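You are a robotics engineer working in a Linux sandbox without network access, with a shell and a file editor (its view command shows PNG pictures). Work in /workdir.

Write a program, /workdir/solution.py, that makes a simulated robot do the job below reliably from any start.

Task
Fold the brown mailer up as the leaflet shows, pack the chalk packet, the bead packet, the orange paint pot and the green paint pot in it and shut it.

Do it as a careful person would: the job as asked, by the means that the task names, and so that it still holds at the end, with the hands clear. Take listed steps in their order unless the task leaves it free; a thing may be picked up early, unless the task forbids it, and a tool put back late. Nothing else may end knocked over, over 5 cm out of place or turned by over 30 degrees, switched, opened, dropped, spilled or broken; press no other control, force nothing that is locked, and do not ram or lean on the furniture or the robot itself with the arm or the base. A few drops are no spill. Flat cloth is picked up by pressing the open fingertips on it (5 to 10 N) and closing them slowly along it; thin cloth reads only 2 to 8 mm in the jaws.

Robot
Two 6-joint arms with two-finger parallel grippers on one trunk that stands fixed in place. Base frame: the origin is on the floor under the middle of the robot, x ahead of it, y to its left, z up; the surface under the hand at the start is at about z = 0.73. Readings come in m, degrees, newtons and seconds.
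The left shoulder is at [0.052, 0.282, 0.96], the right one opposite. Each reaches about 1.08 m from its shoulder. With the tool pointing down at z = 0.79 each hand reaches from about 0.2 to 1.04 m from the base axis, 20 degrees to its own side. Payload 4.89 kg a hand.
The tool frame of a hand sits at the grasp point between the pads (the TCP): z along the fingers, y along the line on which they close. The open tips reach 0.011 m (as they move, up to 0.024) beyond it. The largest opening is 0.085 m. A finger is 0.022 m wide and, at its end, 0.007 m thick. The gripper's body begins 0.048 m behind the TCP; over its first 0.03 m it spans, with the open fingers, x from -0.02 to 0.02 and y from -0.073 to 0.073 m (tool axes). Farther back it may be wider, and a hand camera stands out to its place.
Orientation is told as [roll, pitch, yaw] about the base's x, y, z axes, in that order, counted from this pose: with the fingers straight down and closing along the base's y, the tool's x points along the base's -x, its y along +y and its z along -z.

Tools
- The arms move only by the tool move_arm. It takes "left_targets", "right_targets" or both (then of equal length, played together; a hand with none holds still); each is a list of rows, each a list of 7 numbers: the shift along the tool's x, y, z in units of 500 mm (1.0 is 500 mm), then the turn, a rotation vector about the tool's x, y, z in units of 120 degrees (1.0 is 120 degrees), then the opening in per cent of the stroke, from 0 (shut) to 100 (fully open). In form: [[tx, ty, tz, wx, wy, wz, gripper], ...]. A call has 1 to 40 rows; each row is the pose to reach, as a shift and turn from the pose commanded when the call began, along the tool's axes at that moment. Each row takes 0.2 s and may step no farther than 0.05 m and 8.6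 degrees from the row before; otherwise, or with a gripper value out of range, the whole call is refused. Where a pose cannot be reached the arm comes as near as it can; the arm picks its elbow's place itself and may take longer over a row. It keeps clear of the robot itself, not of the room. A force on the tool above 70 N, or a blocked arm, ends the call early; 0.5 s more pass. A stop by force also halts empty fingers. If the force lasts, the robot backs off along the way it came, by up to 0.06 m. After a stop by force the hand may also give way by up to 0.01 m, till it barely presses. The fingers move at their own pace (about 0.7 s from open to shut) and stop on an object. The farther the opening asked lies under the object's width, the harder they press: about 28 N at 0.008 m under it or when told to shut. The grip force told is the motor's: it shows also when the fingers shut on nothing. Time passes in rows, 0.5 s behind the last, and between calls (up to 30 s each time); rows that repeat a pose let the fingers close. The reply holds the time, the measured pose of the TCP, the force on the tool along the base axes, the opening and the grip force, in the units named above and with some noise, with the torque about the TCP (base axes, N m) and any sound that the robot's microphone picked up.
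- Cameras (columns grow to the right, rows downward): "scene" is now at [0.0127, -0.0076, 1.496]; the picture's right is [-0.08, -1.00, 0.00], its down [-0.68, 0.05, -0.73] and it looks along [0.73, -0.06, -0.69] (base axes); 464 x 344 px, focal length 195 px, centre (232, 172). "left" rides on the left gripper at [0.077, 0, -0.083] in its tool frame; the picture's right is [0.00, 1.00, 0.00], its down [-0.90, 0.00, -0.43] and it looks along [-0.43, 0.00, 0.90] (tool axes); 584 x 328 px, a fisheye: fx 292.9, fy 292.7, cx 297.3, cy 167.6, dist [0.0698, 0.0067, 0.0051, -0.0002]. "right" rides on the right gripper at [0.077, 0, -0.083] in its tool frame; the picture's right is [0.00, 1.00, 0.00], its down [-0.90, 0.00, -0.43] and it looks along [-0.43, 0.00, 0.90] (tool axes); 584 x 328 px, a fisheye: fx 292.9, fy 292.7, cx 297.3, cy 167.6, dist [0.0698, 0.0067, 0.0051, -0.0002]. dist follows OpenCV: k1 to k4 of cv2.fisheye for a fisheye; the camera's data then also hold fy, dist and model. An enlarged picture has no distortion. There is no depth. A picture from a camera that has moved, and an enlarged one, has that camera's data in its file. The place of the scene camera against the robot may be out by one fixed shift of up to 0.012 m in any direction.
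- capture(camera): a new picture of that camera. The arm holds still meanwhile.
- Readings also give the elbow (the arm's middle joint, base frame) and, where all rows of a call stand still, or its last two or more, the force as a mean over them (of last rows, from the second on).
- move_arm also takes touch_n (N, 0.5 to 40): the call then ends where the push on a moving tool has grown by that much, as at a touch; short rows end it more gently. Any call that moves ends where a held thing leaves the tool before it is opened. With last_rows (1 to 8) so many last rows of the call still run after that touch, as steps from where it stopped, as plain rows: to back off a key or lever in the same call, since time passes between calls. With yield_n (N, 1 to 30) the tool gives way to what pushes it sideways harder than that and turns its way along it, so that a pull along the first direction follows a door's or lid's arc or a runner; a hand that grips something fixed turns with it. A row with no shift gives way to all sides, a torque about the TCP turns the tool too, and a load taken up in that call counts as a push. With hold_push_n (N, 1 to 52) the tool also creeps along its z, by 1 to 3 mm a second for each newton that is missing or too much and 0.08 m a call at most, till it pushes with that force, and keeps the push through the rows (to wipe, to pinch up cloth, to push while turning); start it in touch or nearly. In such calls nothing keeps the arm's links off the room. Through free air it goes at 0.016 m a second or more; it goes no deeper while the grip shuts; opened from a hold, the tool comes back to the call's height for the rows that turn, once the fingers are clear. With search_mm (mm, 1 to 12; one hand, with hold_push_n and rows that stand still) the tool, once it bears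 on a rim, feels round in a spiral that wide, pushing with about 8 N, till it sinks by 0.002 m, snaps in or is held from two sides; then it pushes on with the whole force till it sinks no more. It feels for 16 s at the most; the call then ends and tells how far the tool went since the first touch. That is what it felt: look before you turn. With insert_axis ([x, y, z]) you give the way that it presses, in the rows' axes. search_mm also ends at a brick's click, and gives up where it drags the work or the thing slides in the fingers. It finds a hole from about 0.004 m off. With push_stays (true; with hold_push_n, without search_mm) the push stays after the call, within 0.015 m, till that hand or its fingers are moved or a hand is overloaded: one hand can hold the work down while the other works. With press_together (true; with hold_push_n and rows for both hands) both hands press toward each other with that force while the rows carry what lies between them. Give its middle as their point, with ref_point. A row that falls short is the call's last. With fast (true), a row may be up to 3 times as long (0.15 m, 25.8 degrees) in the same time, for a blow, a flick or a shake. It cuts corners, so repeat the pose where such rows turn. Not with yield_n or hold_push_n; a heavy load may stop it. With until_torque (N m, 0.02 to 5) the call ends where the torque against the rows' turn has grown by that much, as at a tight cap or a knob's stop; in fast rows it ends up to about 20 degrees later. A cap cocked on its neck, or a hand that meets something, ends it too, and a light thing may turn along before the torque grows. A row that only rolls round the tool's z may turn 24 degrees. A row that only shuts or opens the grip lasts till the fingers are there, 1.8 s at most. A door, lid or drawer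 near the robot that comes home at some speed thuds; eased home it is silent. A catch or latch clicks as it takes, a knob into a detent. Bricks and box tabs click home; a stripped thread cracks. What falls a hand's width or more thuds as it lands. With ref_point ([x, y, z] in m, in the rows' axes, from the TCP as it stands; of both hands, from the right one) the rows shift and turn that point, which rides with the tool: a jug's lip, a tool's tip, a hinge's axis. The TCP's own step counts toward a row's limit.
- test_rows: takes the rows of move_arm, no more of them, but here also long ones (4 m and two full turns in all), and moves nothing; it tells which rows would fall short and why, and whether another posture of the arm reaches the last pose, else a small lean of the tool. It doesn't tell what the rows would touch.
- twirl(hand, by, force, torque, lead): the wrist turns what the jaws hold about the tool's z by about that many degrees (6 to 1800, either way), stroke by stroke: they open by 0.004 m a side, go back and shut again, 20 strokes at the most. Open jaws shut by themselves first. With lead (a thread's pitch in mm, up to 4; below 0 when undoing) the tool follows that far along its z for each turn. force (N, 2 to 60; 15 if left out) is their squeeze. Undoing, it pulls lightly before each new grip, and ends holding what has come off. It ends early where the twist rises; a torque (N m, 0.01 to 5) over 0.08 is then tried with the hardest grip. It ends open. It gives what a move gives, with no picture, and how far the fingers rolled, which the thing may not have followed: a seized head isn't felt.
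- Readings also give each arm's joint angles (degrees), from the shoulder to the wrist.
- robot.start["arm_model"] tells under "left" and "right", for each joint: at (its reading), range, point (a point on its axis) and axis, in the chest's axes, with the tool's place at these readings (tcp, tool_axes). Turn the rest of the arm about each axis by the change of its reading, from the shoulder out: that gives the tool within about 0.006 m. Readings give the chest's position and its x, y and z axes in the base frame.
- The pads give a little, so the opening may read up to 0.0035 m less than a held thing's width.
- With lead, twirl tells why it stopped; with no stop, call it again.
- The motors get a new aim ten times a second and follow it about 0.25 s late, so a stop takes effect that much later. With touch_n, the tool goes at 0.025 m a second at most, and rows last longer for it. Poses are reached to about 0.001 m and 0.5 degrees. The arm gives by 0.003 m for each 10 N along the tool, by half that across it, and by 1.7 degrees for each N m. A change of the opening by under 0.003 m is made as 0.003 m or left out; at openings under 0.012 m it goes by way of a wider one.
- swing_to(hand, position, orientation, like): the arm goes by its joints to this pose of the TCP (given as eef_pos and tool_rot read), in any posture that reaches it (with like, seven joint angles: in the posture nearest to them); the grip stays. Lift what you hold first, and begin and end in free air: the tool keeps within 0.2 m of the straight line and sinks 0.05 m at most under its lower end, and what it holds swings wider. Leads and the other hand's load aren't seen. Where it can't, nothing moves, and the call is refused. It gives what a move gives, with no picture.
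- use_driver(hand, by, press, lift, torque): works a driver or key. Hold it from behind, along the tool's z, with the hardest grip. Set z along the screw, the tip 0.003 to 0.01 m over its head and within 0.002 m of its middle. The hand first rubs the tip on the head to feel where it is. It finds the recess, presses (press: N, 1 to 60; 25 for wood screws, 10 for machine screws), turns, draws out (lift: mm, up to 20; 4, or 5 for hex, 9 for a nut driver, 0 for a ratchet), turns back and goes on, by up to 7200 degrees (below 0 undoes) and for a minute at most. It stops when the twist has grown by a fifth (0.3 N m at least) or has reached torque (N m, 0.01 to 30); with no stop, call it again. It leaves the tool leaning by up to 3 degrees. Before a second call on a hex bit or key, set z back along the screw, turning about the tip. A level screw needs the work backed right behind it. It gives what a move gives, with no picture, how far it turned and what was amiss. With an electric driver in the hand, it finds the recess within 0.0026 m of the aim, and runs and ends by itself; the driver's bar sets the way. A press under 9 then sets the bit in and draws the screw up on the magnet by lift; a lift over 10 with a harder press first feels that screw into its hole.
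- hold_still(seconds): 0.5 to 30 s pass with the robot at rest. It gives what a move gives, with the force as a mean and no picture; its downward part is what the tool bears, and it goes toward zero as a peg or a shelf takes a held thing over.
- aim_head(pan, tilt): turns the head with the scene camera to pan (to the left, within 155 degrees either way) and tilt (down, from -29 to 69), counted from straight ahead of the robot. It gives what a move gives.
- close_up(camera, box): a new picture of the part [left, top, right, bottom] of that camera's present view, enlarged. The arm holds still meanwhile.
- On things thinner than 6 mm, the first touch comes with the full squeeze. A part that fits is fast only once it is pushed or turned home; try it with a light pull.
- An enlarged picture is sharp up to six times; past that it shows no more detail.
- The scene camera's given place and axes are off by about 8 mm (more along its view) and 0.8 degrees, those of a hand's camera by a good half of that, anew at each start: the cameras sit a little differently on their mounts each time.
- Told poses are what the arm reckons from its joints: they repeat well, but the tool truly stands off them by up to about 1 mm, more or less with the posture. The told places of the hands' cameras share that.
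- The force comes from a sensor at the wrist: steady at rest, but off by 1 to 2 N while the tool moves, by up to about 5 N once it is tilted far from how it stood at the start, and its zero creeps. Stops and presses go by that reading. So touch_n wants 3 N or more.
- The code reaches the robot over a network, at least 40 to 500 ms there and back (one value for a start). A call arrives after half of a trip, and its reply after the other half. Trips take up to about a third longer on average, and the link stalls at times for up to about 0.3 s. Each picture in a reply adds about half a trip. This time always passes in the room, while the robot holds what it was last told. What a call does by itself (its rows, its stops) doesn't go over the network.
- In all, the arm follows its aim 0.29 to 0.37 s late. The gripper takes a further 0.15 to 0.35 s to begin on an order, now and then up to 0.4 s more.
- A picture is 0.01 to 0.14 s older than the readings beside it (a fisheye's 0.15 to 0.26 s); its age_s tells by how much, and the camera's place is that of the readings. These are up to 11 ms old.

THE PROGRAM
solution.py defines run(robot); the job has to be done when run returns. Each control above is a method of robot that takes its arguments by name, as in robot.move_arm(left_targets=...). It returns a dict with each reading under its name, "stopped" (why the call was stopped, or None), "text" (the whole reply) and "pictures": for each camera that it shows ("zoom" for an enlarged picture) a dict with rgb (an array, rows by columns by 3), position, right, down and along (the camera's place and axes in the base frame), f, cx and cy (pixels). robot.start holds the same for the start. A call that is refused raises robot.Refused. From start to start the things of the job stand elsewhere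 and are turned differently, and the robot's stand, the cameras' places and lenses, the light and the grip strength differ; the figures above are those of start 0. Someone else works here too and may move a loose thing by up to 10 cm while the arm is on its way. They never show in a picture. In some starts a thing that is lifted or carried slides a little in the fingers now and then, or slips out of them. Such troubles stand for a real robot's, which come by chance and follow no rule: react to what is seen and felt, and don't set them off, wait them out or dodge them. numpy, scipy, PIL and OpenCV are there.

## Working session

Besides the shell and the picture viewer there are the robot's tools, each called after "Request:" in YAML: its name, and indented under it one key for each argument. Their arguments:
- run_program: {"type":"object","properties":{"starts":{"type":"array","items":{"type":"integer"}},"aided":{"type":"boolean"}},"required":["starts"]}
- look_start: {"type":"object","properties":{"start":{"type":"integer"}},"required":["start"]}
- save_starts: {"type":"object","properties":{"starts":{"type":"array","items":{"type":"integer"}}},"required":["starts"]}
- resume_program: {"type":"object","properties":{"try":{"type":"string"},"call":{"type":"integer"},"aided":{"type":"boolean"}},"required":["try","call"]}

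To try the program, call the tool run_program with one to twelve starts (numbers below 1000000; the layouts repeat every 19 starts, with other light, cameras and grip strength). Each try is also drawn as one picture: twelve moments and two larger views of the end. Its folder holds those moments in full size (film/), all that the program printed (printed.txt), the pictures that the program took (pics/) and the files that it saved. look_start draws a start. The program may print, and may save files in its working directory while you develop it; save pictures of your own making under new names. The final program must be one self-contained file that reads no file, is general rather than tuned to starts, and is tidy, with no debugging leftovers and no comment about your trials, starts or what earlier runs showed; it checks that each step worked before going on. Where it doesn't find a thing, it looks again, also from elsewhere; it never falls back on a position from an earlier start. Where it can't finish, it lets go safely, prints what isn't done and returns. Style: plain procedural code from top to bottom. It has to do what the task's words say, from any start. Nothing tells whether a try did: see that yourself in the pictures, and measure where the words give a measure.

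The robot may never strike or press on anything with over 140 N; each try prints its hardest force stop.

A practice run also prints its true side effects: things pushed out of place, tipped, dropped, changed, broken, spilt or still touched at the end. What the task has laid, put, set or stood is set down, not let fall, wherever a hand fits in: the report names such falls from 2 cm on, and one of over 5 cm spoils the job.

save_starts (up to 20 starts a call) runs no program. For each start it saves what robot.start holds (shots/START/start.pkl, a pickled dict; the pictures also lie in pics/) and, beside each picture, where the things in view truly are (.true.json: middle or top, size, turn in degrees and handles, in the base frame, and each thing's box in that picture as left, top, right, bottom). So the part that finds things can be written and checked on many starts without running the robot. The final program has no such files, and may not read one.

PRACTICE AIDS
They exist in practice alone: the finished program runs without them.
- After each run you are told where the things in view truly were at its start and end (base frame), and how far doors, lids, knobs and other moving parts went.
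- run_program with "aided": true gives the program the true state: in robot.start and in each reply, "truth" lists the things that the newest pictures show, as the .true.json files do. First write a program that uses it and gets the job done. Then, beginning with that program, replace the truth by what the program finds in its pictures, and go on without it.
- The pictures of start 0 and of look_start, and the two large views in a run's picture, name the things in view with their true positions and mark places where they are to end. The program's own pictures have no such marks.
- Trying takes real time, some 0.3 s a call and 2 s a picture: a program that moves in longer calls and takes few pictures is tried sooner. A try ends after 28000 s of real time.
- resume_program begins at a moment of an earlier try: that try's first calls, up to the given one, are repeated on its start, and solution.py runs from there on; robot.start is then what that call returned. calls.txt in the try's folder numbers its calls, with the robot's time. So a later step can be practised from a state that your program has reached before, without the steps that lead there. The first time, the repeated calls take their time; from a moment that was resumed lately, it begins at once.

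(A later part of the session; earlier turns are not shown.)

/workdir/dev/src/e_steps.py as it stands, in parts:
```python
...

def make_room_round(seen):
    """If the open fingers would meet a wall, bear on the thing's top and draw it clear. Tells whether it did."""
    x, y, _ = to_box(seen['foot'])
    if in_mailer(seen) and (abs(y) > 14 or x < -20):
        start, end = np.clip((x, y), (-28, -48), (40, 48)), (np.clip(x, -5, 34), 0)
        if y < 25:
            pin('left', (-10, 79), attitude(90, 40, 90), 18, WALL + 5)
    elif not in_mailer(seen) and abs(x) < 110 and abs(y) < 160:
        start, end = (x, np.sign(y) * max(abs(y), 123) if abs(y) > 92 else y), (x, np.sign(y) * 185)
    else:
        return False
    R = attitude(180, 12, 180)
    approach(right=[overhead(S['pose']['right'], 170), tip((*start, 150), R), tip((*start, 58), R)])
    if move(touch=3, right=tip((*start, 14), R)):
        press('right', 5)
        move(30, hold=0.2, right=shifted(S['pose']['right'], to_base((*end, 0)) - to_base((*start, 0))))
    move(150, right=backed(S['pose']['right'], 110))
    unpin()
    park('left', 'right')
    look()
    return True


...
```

```bash
cd /workdir/runs; cut -c1-200 052_start5/log.txt | sed 's/approach:[0-9]*<//; s/set_opening:[0-9]*</so</; s/make_room_round/mrr/' | grep -v "park:\|let_go\|scene None\|unpin\|press\|view_from" | awk '/STEP 18/{c++} c<3' | grep -E "STEP|GOODS|mrr|chalk=|bead =|green=|orang=|XX|!!" | head -120; ls 052_start5/pics | tail -16 | grep png | tr '\n' ' '; cd 052_start5/pics; python -c "
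import cv2,glob,numpy as np
f=sorted(glob.glob('*right.png'))[-4:]; cv2.imwrite('/tmp/o.png',np.vstack([np.hstack([cv2.imread(x) for x in f[:2]]),np.hstack([cv2.imread(x) for x in f[2:]])]))"
```

```text
== STEP 15 pack the chalk packet n=208 t=587 @-0.4,-0.8,0.0
   GOODS chalk scene [ 166.8 -343.1    3. ] -17 40 0.021 err [-6.   0.8  0.6]
   GOODS chalk right [ 171.1 -343.7    3. ] -18 40 0.017 err [-1.7  0.1 -0.3]
216 605s put_in<pack:1200 | R(1,-46,104.5) w40.0 F(1,-0,-0) chalk=[  2. -46. 105.]t0   
217 608s so<put_in<pack:1200 | R(1,-46,105.8) w48.0 F(0,0,1) chalk=[  2. -46.  13.]t0   !!{'heard': 'thud'}
XX FAILED pack the chalk packet test drop
== STEP 15 pack the chalk packet n=223 t=621 @-0.6,-1.0,-0.0
   GOODS chalk right [ -5.6 -52.5   2. ] 178 20 0.072 err [-7.8 -6.4 -2.8]
   GOODS chalk right None err None
   GOODS chalk right [ -3.  -53.1   2. ] 181 20 0.075 err [-5.2 -7.  -0.1]
   GOODS chalk right None err None
236 644s pin<mrr | L(-10,79,88.2) w0.0 F(0,1,-0)   
237 646s pin:355<mrr<pack:1197 | L(-10,79,75.8) w0.0 F(0,-2,2)   
239 651s mrr<pack:1197 | L F(2,-2,18) | R(-6,-48,58.2) w0.0 F(-0,-0,1)   
240 654s mrr:1181<pack:1197 | L F(1,-1,2) | R(-6,-48,25.1) w0.0 F(1,0,1)   
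242 658s mrr:1183<pack:1197 | L F(0,-1,2) | R(-5,-0,24.8) w0.0 F(0,-2,7) chalk=[ 6. -2. 13.]t0 @-0.7,0.0,-0.0  
243 660s mrr:1184<pack:1197 | L F(-0,-1,2) | R(-29,1,129.0) w0.0 F(0,0,-0)   
   GOODS chalk right [ 5.9 -5.3  3. ] 17 40 0.024 err [-0.1 -3.1  1.9]
   GOODS chalk right [ 5.8 -2.3  3. ] 194 40 0.022 err [-0.1 -0.1 -0.6]
259 688s put_in<put_in | R(-1,-231,105.5) w40.0 F(0,0,-1) chalk=[  -1. -231.  105.]t0   
261 692s put_in<put_in | R(7,18,44.4) w40.0 F(-0,-0,1) chalk=[ 7. 17. 44.]t0 @-1.1,-1.0,0.0  
262 695s put_in:1156<put_in<pack:1200 | R(10,18,13.3) w40.0 F(-1,-0,0) chalk=[10. 18. 13.]t0   
267 707s put_in:1164<put_in<pack:1200 | R(10,10,12.5) w0.0 F(-0,-0,-0) chalk=[ 8. 55. 13.]t0   
   GOODS chalk right [ 8.  54.2  3. ] 181 40 0.011 err [ 0.1 -1.   1.4]
== STEP 16 pack the bead packet n=270 t=710 @-1.1,-1.0,0.0
   GOODS bead  scene [ 146.8 -412.9    3. ] -17 40 0.010 err [-3.5  0.5  0.6]
   GOODS bead  right [ 149.5 -413.2    3. ] 161 40 0.010 err [-0.7  0.2 -0.5]
278 730s put_in<pack:1200 | R(1,-80,106.9) w39.6 F(-1,0,-0) bead =[  2. -81. 107.]t0   
279 733s so<put_in<pack:1200 | R(1,-80,108.4) w48.9 F(0,-0,0) bead =[  2. -39.  14.]t180   
XX FAILED pack the bead packet test drop
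== STEP 16 pack the bead packet n=284 t=744 @-1.5,-1.1,-0.0
   GOODS bead  scene [  7.9 -38.3   3. ] 2 40 0.088 err [6.7 0.7 2.5]
   GOODS bead  right [  0.4 -40.3   3. ] 2 40 0.049 err [-0.8 -1.2  2.9]
   GOODS bead  right None err None
   GOODS bead  right [ -3.6 -47.    2. ] -4 22 0.063 err [-4.9 -7.8 -3.1]
   GOODS bead  right None err None
297 766s pin<mrr | L(-10,79,87.8) w0.0 F(0,-1,1)   
298 768s pin:355<mrr<pack:1197 | L(-10,78,76.1) w0.0 F(-0,1,1) @-0.5,-1.1,-0.0  
300 773s mrr<pack:1197 | L F(3,-0,17) | R(0,-41,58.5) w0.0 F(0,-0,1)   
301 776s mrr:1181<pack:1197 | L F(-1,1,0) | R(1,-40,27.1) w0.0 F(0,-0,0) @-1.5,-0.1,-0.0  
303 780s mrr:1183<pack:1197 | L F(-1,1,0) | R(0,-0,26.8) w0.0 F(-0,-3,7) bead =[ 2. -5. 14.]t180   
304 782s mrr:1184<pack:1197 | L F(-2,1,1) | R(-23,0,131.8) w0.0 F(-0,0,-0)   
   GOODS bead  scene [ 2.8 -4.5  3. ] 0 40 0.053 err [2.1 0.7 1.3]
   GOODS bead  scene [ 2.7 -4.6  3. ] 0 40 0.055 err [2.  0.6 1.4]
   GOODS bead  right [ 0.8 -6.1  3. ] 1 40 0.039 err [ 0.1 -0.9  2.2]
   GOODS bead  right [ 1.  -5.5  3. ] -1 40 0.027 err [ 0.3 -0.3 -0.1]
320 810s put_in<put_in | R(-0,-230,104.9) w39.6 F(0,0,-1) bead =[   0. -230.  105.]t180   
322 814s put_in<put_in | R(5,-18,45.4) w39.6 F(0,0,0) bead =[  5. -18.  45.]t180 @-1.4,-0.4,-0.1  
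323 817s put_in:1156<put_in<pack:1200 | R(11,-18,14.1) w39.6 F(-0,-1,1) bead =[ 11. -18.  14.]t180 @-0.4,-0.4,0.9  
328 829s put_in:1164<put_in<pack:1200 | R(10,-10,11.2) w0.0 F(-0,-0,-0) bead =[  9. -55.  14.]t180   
   GOODS bead  right [  9.  -55.4   3. ] -3 40 0.034 err [-0.4 -0.1 -0.5]
== STEP 17 pack the green paint pot n=331 t=833 @-0.4,-0.4,0.9
   GOODS green scene [  44.8 -381.3    3. ] -1 35 0.008 err [-2.   0.4 17. ]
   GOODS green right [  46.5 -382.1    3. ] 4 35 0.004 err [-0.2 -0.4 22. ]
339 853s put_in<pack:1200 | R(26,-50,106.6) w36.0 F(0,-0,-0) green=[ 26. -51. 107.]t0   
340 855s so<put_in<pack:1200 | R(25,-50,107.5) w43.5 F(0,-0,0) green=[ 26. -51.  37.]t0   
XX FAILED pack the green paint pot test drop
== STEP 17 pack the green paint pot n=345 t=867 @-0.6,-0.4,0.8
   GOODS green scene [ 48.4 -47.8   3. ] -14 35 0.016 err [22.4  2.9 19.5]
349 876s pin<mrr | L(-10,79,86.6) w0.0 F(-1,1,-1)   
350 877s pin:355<mrr<pack:1197 | L(-9,78,76.2) w0.0 F(0,-0,1)   
352 883s mrr<pack:1197 | L F(2,-1,20) | R(40,-48,58.5) w0.0 F(0,0,1)   
353 885s mrr:1181<pack:1197 | L F(0,-0,3) | R(40,-48,50.8) w0.0 F(-1,-1,2)   
355 889s mrr:1183<pack:1197 | L F(-0,0,2) | R(34,0,49.0) w0.0 F(-0,-0,-0) green=[35. -4. 21.]t86   
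356 891s mrr:1184<pack:1197 | L F(-1,0,2) | R(11,0,156.7) w0.0 F(-0,-0,-1)   
   GOODS green scene [30.3 -3.4  2. ] -2 24 0.043 err [-5.1  0.6 63.9]
   GOODS green scene [30.7 -3.1  2. ] -3 24 0.040 err [-4.7  0.9 63.3]
   GOODS green right [38.4 -0.3  3. ] -20 35 0.028 err [ 3.1  3.5 45.9]
   GOODS green right [30.9 -3.2  2. ] -9 24 0.047 err [-4.5  0.8 57.2]
372 920s put_in<put_in | R(-1,-230,111.7) w24.4 F(-0,0,-0) green=[   5. -230.  114.]t88   
374 924s put_in<put_in | R(31,-1,50.8) w24.4 F(-0,-0,0) green=[35. -1. 53.]t88 @-0.6,-0.5,0.8  
375 927s put_in:1156<put_in<pack:1200 | R(34,1,18.8) w24.4 F(0,0,1) green=[38.  0. 21.]t88   
   GOODS green right [34.  -1.3  2. ] 6 24 0.046 err [-4.4 -1.3 64. ]
== STEP 18 pack the orange paint pot n=380 t=935 @-0.6,-0.5,0.8
   GOODS orang scene [  65.3 -312.7    3. ] 23 35 0.009 err [-2.7  0.9 41.2]
   GOODS orang right [  67.1 -313.4    3. ] -6 35 0.009 err [-0.9  0.1 11.7]
388 955s put_in<pack:1200 | R(-15,-72,107.0) w35.6 F(0,-1,-0) orang=[-14. -73. 108.]t0   
389 957s so<put_in<pack:1200 | R(-15,-73,107.7) w43.3 F(-0,0,0) orang=[-11.  22.  21.]t87   
XX FAILED pack the orange paint pot test drop
== STEP 18 pack the orange paint pot n=394 t=968 @-0.6,-0.4,0.8
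   GOODS orang right None err None
   GOODS orang right None err None
   GOODS orang right None err None
   GOODS orang right [-10.3  21.7   3. ] 67 35 0.089 err [  0.6  -0.8 -29.9]
407 991s pin<mrr | L(-10,79,87.2) w0.0 F(1,-0,2)   
408 992s pin:355<mrr<pack:1197 | L(-10,80,75.9) w0.0 F(-1,-0,0)   
410 998s mrr<pack:1197 | L F(3,-0,18) | R(-11,22,58.5) w0.0 F(-0,0,0)   
411 1000s mrr:1181<pack:1197 | L F(-1,1,1) | R(-10,21,38.4) w0.0 F(-0,0,1) @-1.6,-0.4,0.8  
413 1003s mrr:1183<pack:1197 | L F(-1,1,0) | R(-5,0,39.6) w0.0 F(0,-1,5) orang=[-7. 12. 24.]t120   
414 1005s mrr:1184<pack:1197 | L F(-1,1,0) | R(-28,-0,144.1) w0.0 F(1,0,-0) orang=[-16.  23.  21.]t86   
   GOODS orang right None err None
   GOODS orang right None err None
   GOODS orang right None err None
   GOODS orang right None err None
XX FAILED pack the orange paint pot the orange paint pot is not to be seen
519_zoom.png 521_zoom.png 522_zoom.png 523_zoom.png 525_right.png 527_right.png 529_right.png 531_right.png 
```

View /tmp/o.png

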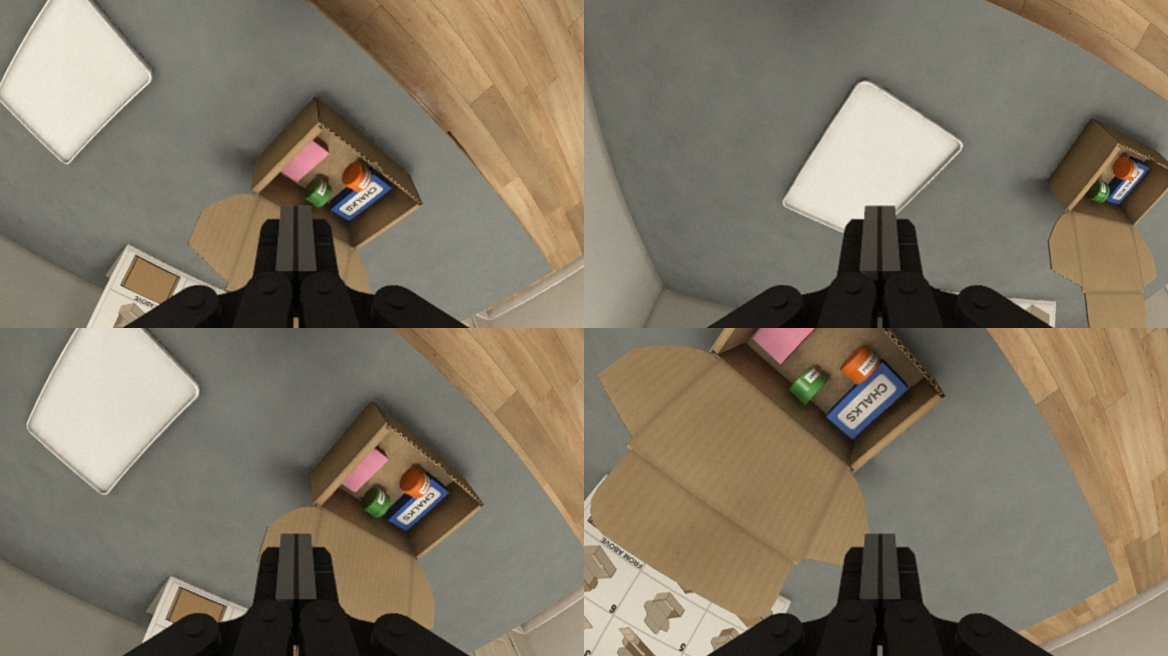

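```bash
cd /workdir/dev; wc -l src/*.py; cat build.sh; cat shim.py; cat src/a_head.py src/b_motion.py
```

```text
  148 src/a_head.py
  218 src/b_motion.py
  307 src/c_vision.py
  277 src/d_plan.py
  382 src/e_steps.py
 1332 total
#!/bin/bash
# build.sh final | build.sh STOP HALT [RUN STEP]
cd /workdir/dev
cat src/a_head.py src/b_motion.py src/c_vision.py src/d_plan.py src/e_steps.py > ../solution.py
if [ "$1" != final ]; then
  cat shim.py >> ../solution.py
  if [ -n "$3" ]; then R="('$3', $4)"; grep "== STEP $4 " ../runs/$3*/log.txt | head -1; else R=None; fi
  echo "STOP, HALT, RESUME = $1, $2, $R" >> ../solution.py
fi
python -m py_compile ../solution.py; rm -rf ../__pycache__


# ======== dev shim
import sys, pickle, glob, time
np.set_printoptions(precision=1, suppress=True, linewidth=250)
D = dict(n=0, truth={}, shown={})
_log = open('log.txt', 'w')
def log(*a): print(*a, file=_log, flush=True)
AB={'front wall':'F','back wall':'B','lid':'Lid','tuck flap':'tk','left front ear':'lfe','right front ear':'rfe','left back ear':'lbe','right back ear':'rbe','left outer wall':'LO','left wall top':'LT','left inner wall':'LI','right outer wall':'RO','right wall top':'RT','right inner wall':'RI','left lid wing':'lw','right lid wing':'rw'}
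MY={'front':'F','back':'B','lid':'Lid','tuck':'tk','left front ear':'lfe','right front ear':'rfe','left back ear':'lbe','right back ear':'rbe','left outer':'LO','right outer':'RO','left wing':'lw','right wing':'rw','left inner':'LI','right inner':'RI'}
def _where():
    f = sys._getframe(2); names = []
    while f and f.f_code.co_name not in ('work', '_step'):
        if f.f_code.co_name not in ('move', '_look', 'look'): names.append(f'{f.f_code.co_name}:{f.f_lineno}' if f.f_back.f_code.co_name == '_step' or not names else f.f_code.co_name)
        f = f.f_back
    return '<'.join(names[:3])
def _tm():
    m = D['truth'].get('brown mailer')
    if not m: return ''
    q = to_box(1000 * vec(*m['centre'])); return f"@{q[0]:.1f},{q[1]:.1f},{wrap(m['yaw'] + 90 - S['box']['yaw']):.1f}" + (f" t{m['tilt']}" if m['tilt'] else '')
_call = call
def call(name, **a):
    r = _call(name, **a); D['n'] += 1
    t = r.get('truth') or []; t = t.get('things', t) if isinstance(t, dict) else t
    D['truth'].update({x['name']: x for x in t}); ch = []
    for x in t:
        k = AB.get(x['name'][13:])
        if k and 'now' in x and abs(x['now'] - D['shown'].get(k, 0)) > 1.5: D['shown'][k] = x['now']; ch.append(f"{k}={x['now']:.0f}")
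        if x['name'] in GOODS:
            c = 1000 * vec(*x['centre'])
            if np.linalg.norm(c - D['shown'].get(x['name'], 0)) > 3: D['shown'][x['name']] = c; ch.append(f"{x['name'][:5]}={to_box(c).round()}t{x['tilt']}")
    if name == 'move_arm':
        o = f"{D['n']} {r['time']:.0f}s {_where()}"
        for h in SIDE:
            if h + '_targets' in a or (S['pinned'] or [0])[0] == h:
                p, R = measured(h); q = to_box(p + R[:, 2] * tip_length(width(h)))
                o += f" | {h[0].upper()}" + (f"({q[0]:.0f},{q[1]:.0f},{q[2]:.1f}) w{width(h):.1f}" if h + '_targets' in a else '') + " F(%.0f,%.0f,%.0f)" % tuple(force(h))
        m = _tm() if any(x['name'] == 'brown mailer' for x in t) else ''
        if m == D.get('m'): m = ''
        elif m: D['m'] = m
        odd = {k: v for k, v in r.items() if not k.startswith(('left_', 'right_', 'chest', 'head', 'truth', 'pictures', 'text', 'time', 'stopped')) and 'allow a turn' not in k and 'stops so far' not in k}
        log(o, *ch, m, '!!' + r['stopped'] if r['stopped'] and 'as much' not in r['stopped'] else '', '!!' + str(odd) if odd else '')
    elif ch: log('  ', name, *ch)
    return r
_look = look
def look(**loose):
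    moved = _look(**loose); b = S['box']
    log(f"   LOOK {D['n']} moved {moved:.1f} share {D.get('share', 0):.2f} box {b['x']:.0f},{b['y']:.0f},{b['yaw']:.1f} err {_tm()}", *[f"{MY.get(k, k)}={b[k]:.0f}/{D['shown'].get(MY.get(k), 0):.0f}" for k in {**S['loose'], **loose}])
    with open('looks.pkl', 'ab') as f: pickle.dump((D['n'], dict(b), dict(S['mounts']), dict(S['loose']), dict(D['shown']), D['truth'].get('brown mailer')), f)
    return moved
_lm = locate_mailer
def locate_mailer(*a):
    b, D['share'] = _lm(*a)
    if list(a[1]) == ['lid']: log('   FINAL lid', b['lid'], D['share'])
    return b, D['share']
_bp = best_place
def best_place(stage):
    g, m = _bp(stage); b = S['box']; now = fitness(stage, [(b['x'], b['y'])], b['yaw'])[0]
    if now < 25: log(f'   PLAN {stage} now {now:.0f} best {m:.0f} at', g)
    return g, m
_lg = locate_goods
def locate_goods(view, name):
    p = _lg(view, name); t = D['truth'].get(name)
    log('   GOODS', name[:5], view['camera'], p and f"{to_box(p['foot'])} {p['yaw']:.0f} {p['size'][0]} {p['miss']:.3f}", 'err', p and t and np.r_[p['foot'][:2] - 1000 * vec(*t['centre'][:2]), wrap(2 * (p['yaw'] - t['yaw'] - 90)) / 2])
    return p
def _wrap(i, name, step):
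    def _step(*a):
        log(f"== STEP {i} {name} n={D['n']} t={S['reply']['time']:.0f}", _tm())
        if i == 1: log('   mounts', vec(*S['mounts'].values()), 'edge', S['edge'], S['box'])
        with open('state.pkl', 'ab') as f: pickle.dump((i, {k: v for k, v in S.items() if k not in ('robot', 'reply', 'whole')} | {'whole': S.get('whole') and {**S['whole'], 'rgb': 0, 'warm': 0, 'light': np.zeros(S['whole']['light'].shape, bool)}}, D), f)
        if i == STOP: raise SystemExit
        try: step(*a)
        except Failed as e:
            log('XX FAILED', name, e)
            if HALT: take('scene', to_base((40, 0, 30)), 260); raise SystemExit
            raise
    return _step
STEPS[:] = [(n, _wrap(i, n, s), a) for i, (n, s, a) in enumerate(STEPS)]
survey = STEPS[0][1]
_run = run
def run(robot):
    try:
        if not RESUME: return _run(robot)
        with open(glob.glob(f'/workdir/runs/{RESUME[0]}*/state.pkl')[0], 'rb') as f:
            while True:
                i, s, d = pickle.load(f)
                if i == RESUME[1]: break
        S.update(s, robot=robot, reply=robot.start); D.update(d); work(i)
    except SystemExit: pass
    finally: log('END', *[f'{k}={v:.0f}' for k, v in D['shown'].items() if k not in GOODS])
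DROP = {}
_put = put_in
def put_in(name):
    if DROP.get(name):
        x, y, h = DROP[name].pop(0); size = S['carried']['size']
        c = lambda x, y, h: gripping(to_base((x, y, h)), S['box']['yaw'], size, size[0] - 8)
        approach(150, right=[shifted(S['pose']['right'], (0, 0, 52)), c(0, -230, 55), c(x, min(y, -160), h), c(x, y, h)])
        set_opening('right', size[0] + 8); set_opening('right', size[0] - 8)
        check(False, 'test drop')
    _put(name)
"""Fold the brown mailer, pack the four goods in it and shut it.

Lengths are in mm, angles in degrees. Most places are given in the mailer's own frame: the origin
lies on the table under the middle of its floor, X points to the lid, Y to the left and Z up.
"""
import re

import cv2
import numpy as np
from scipy.optimize import least_squares
from scipy.spatial.transform import Rotation
from scipy.stats import theilslopes

TABLE = 730.0
CARD = 2.7
WALL = 65.3
LID = 113.0
LID_HINGE = np.array([59.0, 0.0, 66.6])
HAND = {1: 'left', -1: 'right'}
SIDE = {'left': 1, 'right': -1}
OTHER = {'left': 'right', 'right': 'left'}
DOWN = np.diag([-1.0, 1.0, -1.0])
WRIST = 242.0
WRIST_LINK = 100.0
ARM_OFFSET = 133.0
ARM_LENGTH = 812.0
ATTEMPTS = 5
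PARK = {'left': (450, 520, 1020), 'right': (420, -340, 1020)}

# For each of the goods: its breadth, length (0 if it is round) and height, as it should lie and as it lies
# on its side; its colour's hue, the hue's spread, the least saturation and brightness; its place in the mailer.
GOODS = {
    'chalk packet': dict(sizes=[(40, 86, 20), (20, 86, 40)], colour=(218, 18, 0.33, 0.13), place=(10, 54)),
    'bead packet': dict(sizes=[(40, 62, 22), (22, 62, 40)], colour=(338, 24, 0.16, 0.13), place=(10, -54)),
    'green paint pot': dict(sizes=[(35, 0, 24), (24, 30, 33)], colour=(108, 30, 0.3, 0.13), place=(34, 0)),
    'orange paint pot': dict(sizes=[(35, 0, 24), (24, 30, 33)], colour=(25, 11, 0.56, 0.55), place=(-5, 0))}

# What the program knows: the robot, its last reply, each hand's commanded pose, the mailer's place
# and fold angles ('box'), the corrections of the camera mounts and the map of the table.
S = {}


class Failed(Exception):
    """A step did not do what it should."""


def check(condition, complaint):
    if not condition:
        raise Failed(complaint)


# ---------------------------------------------------------------- geometry

def vec(*values):
    return np.array(values, float)


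def cos_sin(angle):
    return np.cos(np.radians(angle)), np.sin(np.radians(angle))


def heading(angle):
    return vec(*cos_sin(angle), 0)


def azimuth(v):
    return np.degrees(np.arctan2(v[1], v[0]))


def wrap(angle, about=0.0):
    return (angle - about + 180) % 360 - 180 + about


def turn(rotvec):
    return cv2.Rodrigues(np.radians(np.asarray(rotvec, float)))[0]


def rotvec(R):
    return np.degrees(Rotation.from_matrix(R).as_rotvec())


def frame(box=None):
    """Axes and origin of the mailer's frame."""
    box = box or S['box']
    return turn([0, 0, box['yaw']]), vec(box['x'], box['y'], TABLE)


def to_base(q, box=None):
    R, origin = frame(box)
    return np.asarray(q, float) @ R.T + origin


def to_box(p, box=None):
    R, origin = frame(box)
    return (np.asarray(p, float) - origin) @ R


def blank_panels():
    """The flat blank: for each panel its parent, a point on its crease, the crease's axis and its outline."""
    def whole(half):
        return half + [(x, -y) for x, y in half[::-1]]

    ear = [(62, 87.3), (122.5, 87.3), (120.5, 117.5), (106, 142.5), (65, 142.5), (62, 139.5)]
    wing = [(126.5, 80), (232.5, 80), (213, 135.3), (176, 135.3), (164, 129.5), (153, 122), (140, 110),
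            (131, 96)]
    panels = {
        'floor': (None, (0, 0), (0, 0), whole([(-59, 90.7), (59, 90.7)])),
        'front': ('floor', (-59, 0), (0, 1),
                  whole([(-113.3, 2), (-116.5, 7.8), (-124.3, 11), (-124.3, 88), (-59, 88)])),
        'back': ('floor', (59, 0), (0, -1), whole([(59, 88), (124.3, 88)])),
        'lid': ('back', (124.3, 0), (0, -1), whole([(124.3, 80), (237.3, 80)])),
        'tuck': ('lid', (237.3, 0), (0, -1),
                 whole([(237.3, 75), (275.5, 75), (286.5, 72), (294.5, 64), (297.5, 53)]))}
    for s, side in HAND.items():
        for name, parent, y, outline in (
                ('front ear', 'front', 87.3, [(-x, y) for x, y in ear]),
                ('back ear', 'back', 87.3, ear),
                ('wing', 'lid', 80, wing),
                ('outer', 'floor', 90.7, [(-60.7, 90.7), (60.7, 90.7), (60.7, 155.8), (-60.7, 155.8)]),
                ('top', side + ' outer', 155.8, [(-56.5, 155.8), (56.5, 155.8), (56.2, 162.7), (-56.2, 162.7)]),
                ('inner', side + ' top', 162.7, [(-56.2, 162.7), (56.2, 162.7), (53.5, 226), (-53.5, 226)])):
            panels[f'{side} {name}'] = (parent, (0, s * y), (s, 0), [(u, s * v) for u, v in outline])
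    return panels


def rim_points(outline, step=4.0):
    """Points along an outline, on the card's lower and upper face."""
    corners = np.array(outline, float)
    points = []
    for a, b in zip(corners, np.roll(corners, -1, 0)):
        points += list(np.linspace(a, b, int(np.linalg.norm(b - a) / step) + 1, endpoint=False))
    return np.array([[(x, y, 0), (x, y, CARD)] for x, y in points])


PANELS = blank_panels()
RIMS = {name: rim_points(panel[3]) for name, panel in PANELS.items()}


def folded_rims(box):
    """The panels' rims in the base frame, for the place and the fold angles in box."""
    frames = {None: frame(box)}
    for name, (parent, point, axis, _) in PANELS.items():
        R, t = frames[parent]
        fold, pivot = turn(vec(*axis, 0) * box.get(name, 0)), vec(*point, CARD / 2)
        frames[name] = (R @ fold, R @ (pivot - fold @ pivot) + t)
    return [RIMS[name] @ frames[name][0].T + frames[name][1] for name in PANELS]



# ---------------------------------------------------------------- poses: (position, axes, opening)

def attitude(camera, lean=0.0, toward=0.0):
    """Tool axes with the hand's camera toward one azimuth and the hand leaning toward another."""
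    return turn(lean * heading(toward + 90)) @ turn([0, 0, camera - 180]) @ DOWN


def leaning(camera, lean):
    return attitude(camera, np.hypot(lean[0], lean[1]), azimuth(lean))


def tip_length(opening):
    return np.interp(opening, [0, 21, 42.5, 64, 85], [24, 23.8, 21.8, 17.6, 11])


def tip(q, R, opening=0.0, finger=0, box=None):
    """The pose that has the fingers' end, or that of one finger, at q; q and R in the mailer's frame."""
    R = frame(box)[0] @ R
    return to_base(q, box) - R @ vec(0, finger * opening / 2, tip_length(opening)), R, opening


def against(q, normal, R, gap=0.0):
    """The pose that has the shut fingers' end against the card at q."""
    return tip(q + normal * (CARD / 2 + 7 * abs(R[:, 1] @ normal) + 10 * abs(R[:, 0] @ normal) + gap), R)


def shifted(pose, shift):
    return pose[0] + shift, pose[1], pose[2]


def backed(pose, distance):
    return shifted(pose, -distance * pose[1][:, 2])


def opened(pose, opening):
    return pose[0], pose[1], opening


def wrist(pose):
    return backed(pose, WRIST)[0]


def arm_plane(hand, wrists):
    """The azimuth of the plane that the arm bends in, and how far out and up the wrist lies in it."""
    x, y, up = (wrists - S['shoulders'][hand]).T
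    out = np.sqrt(np.maximum(x ** 2 + y ** 2 - ARM_OFFSET ** 2, 1))
    return azimuth((x, y)) + SIDE[hand] * azimuth((out, ARM_OFFSET)), out, up


def spare_reach(hand, wrists, along):
    """How much farther the arm could stretch, with its wrist at these points and the tool along that axis."""
    plane, out, up = arm_plane(hand, wrists)
    c, s = cos_sin(plane)
    c, s = cos_sin(azimuth((-along[2], along[0] * c + along[1] * s)))
    return ARM_LENGTH - np.hypot(out - WRIST_LINK * c, up - WRIST_LINK * s)


def middle_roll(hand, pose):
    """The azimuth of the hand's camera with the arm's last joint in the middle of its range."""
    return 180 + arm_plane(hand, wrist(pose))[0]


def as_numbers(hand, pose):
    """Position, lean, roll and opening; mixing these keeps the last joint within its range."""
    position, R, opening = pose
    lean = np.degrees(np.arccos(np.clip(-R[2, 2], -1, 1))) * heading(azimuth(-R[:, 2]))
    camera = azimuth((leaning(180, lean) @ DOWN).T @ R[:, 0])
    return vec(*position, *lean[:2], wrap(camera, middle_roll(hand, pose)), opening)


def as_pose(numbers):
    return numbers[:3], leaning(numbers[5], numbers[3:5]), numbers[6]


def ease(hand, pose):
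    """How far a pose lies within the arm's reach (mm) and its last joint's range (degrees)."""
    return min(spare_reach(hand, wrist(pose), pose[1][:, 2]),
               165 - abs(as_numbers(hand, pose)[5] - middle_roll(hand, pose)))


# ---------------------------------------------------------------- moving

def call(name, **arguments):
    reply = getattr(S['robot'], name)(**arguments)
    if 'left_eef_pos' in reply:
        S['reply'] = reply
    S['clicks'] += reply.get('heard', '').count('click')
    return reply


def measured(hand):
    turned = Rotation.from_euler('xyz', S['reply'][hand + '_tool_rot'], degrees=True).as_matrix()
    return 1000 * vec(*S['reply'][hand + '_eef_pos']), turned @ DOWN


def width(hand):
    return 1000 * S['reply'][hand + '_gripper_width']


def force(hand):
    """The push on the tool, along the mailer's axes."""
    return (vec(*S['reply'][hand + '_wrist_force']) - S['zero'][hand]) @ frame()[0]


def tip_height(hand):
    """The height of the lower finger's end over the table."""
    (position, R), opening = measured(hand), S['pose'][hand][2]
    return position[2] + R[2, 2] * tip_length(opening) - abs(R[2, 1]) * opening / 2 - TABLE


def adopt_measured(hand):
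    S['pose'][hand] = (*measured(hand), S['pose'][hand][2])


def cut_into_rows(ways, speed, spin):
    """For each row, the number of the pose that it heads for and each hand's pose."""
    rows = []
    last = {hand: as_numbers(hand, S['pose'][hand]) for hand in ways}
    for leg in range(max(map(len, ways.values()))):
        steps = {hand: as_numbers(hand, way[min(leg, len(way) - 1)]) - last[hand] for hand, way in ways.items()}
        seconds = max(max(np.linalg.norm(step[:3]) / speed, (np.hypot(*step[3:5]) + abs(step[5])) / spin)
                      for step in steps.values())
        count = int(seconds / 0.2 - 0.01) + 1
        rows += [(leg, {hand: as_pose(last[hand] + steps[hand] * (k + 1) / count) for hand in ways})
                 for k in range(count)]
        last = {hand: last[hand] + steps[hand] for hand in ways}
    return rows


def target_row(hand, pose):
    position, R, _ = S['pose'][hand]
    return [*map(float, (pose[0] - position) @ R / 500), *map(float, rotvec(R.T @ pose[1]) / 120),
            float(np.clip(pose[2] / 0.85, 0, 100))]


def move(speed=240, spin=42, hold=0, touch=None, resumes=3, **ways):
    """Take the named hands through their poses in step, then stand still for hold seconds.

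    With touch (N) the one straight move ends at a touch; tells whether it did. The move is taken up
    again after a stop for a thing that left the fingers, or for a jolt under the pinning hand.
    """
    ways = {hand: way if isinstance(way, list) else [way] for hand, way in ways.items()}
    rows = cut_into_rows(ways, speed, spin)
    rows += rows[-1:] * round(hold * 5)
    while rows:
        batch, rows, before = rows[:40], rows[40:], dict(S['pose'])
        targets = {hand + '_targets': [target_row(hand, poses[hand]) for _, poses in batch] for hand in ways}
        reply = call('move_arm', **targets, **({'touch_n': touch} if touch else {}))
        S['pose'].update(batch[-1][1])
        stop = reply['stopped'] or ''
        for hand in SIDE:
            if stop or any(key.startswith(hand + ' hand out of reach') for key in reply):
                adopt_measured(hand)
        if 'as much as was asked' in stop:
            for hand in ways:
                start, line = before[hand][0], batch[-1][1][hand][0] - before[hand][0]
                share = (S['pose'][hand][0] - start) @ line / max(line @ line, 1e-6)
                S['pose'][hand] = shifted(before[hand], share * line)
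            return True
        if stop:
            jolted = S['pinned'] and S['pinned'][0] not in ways and f"({S['pinned'][0]} hand)" in stop
            check(resumes and (jolted or 'left the tool' in stop), 'the arm was stopped: ' + stop)
            row = re.search(r'row (\d+)', stop)
            leg, poses = batch[min(int(row.group(1)) if row else 40, len(batch)) - 1]
            move(40, resumes=resumes - 1, **{**before, **poses})
            rest = {hand: way[min(leg, len(way) - 1):] for hand, way in ways.items()}
            return move(speed, spin, hold, touch, resumes - 1, **rest)
    return False


def approach(speed=240, **ways):
    """Move through free air, then take the readings as the hands' poses and as the forces' zero."""
    move(speed, hold=0.4, **ways)
    for hand in ways:
        adopt_measured(hand)
        S['zero'][hand] = vec(*S['reply'][hand + '_wrist_force'])


def set_opening(hand, opening, seconds=1.0):
    move(hold=seconds, **{hand: opened(S['pose'][hand], opening)})


def overhead(pose, height=200):
    return shifted(pose, vec(0, 0, max(0, TABLE + height - pose[0][2])))


def park(*hands):
    move(**{hand: [overhead(S['pose'][hand], 250), (vec(*PARK[hand]), DOWN, S['pose'][hand][2])] for hand in hands})


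def press(hand, newtons):
    """Bear down with that force. The arm gives outward as it presses, so it is drawn in as well."""
    for _ in range(3):
        lack = newtons - force(hand)[2]
        if abs(lack) > 2.5:
            move(30, hold=0.4, **{hand: shifted(S['pose'][hand], vec(-lack / 6, 0, -lack / 2.1))})


def pin(hand, q, R, newtons, height=0):
    """Hold the mailer down with shut fingers at q, on its floor or that much higher."""
    if S['pinned'] != (hand, q):
        unpin()
        above = tip((*q, height + 17), R)
        ready = backed(above, 100)
        approach(**{hand: [overhead(S['pose'][hand], 160), overhead(ready, 160), ready, above]})
        check(move(touch=5, **{hand: tip((*q, height - 3), R)}), 'no card under the finger')
        S['pinned'] = (hand, q)
    press(hand, newtons)


def unpin():
    if S['pinned']:
        hand, S['pinned'] = S['pinned'][0], None
        free = shifted((*measured(hand), 0), vec(0, 0, 5))
        move(50, **{hand: free})
        move(**{hand: backed(free, 110)})
```

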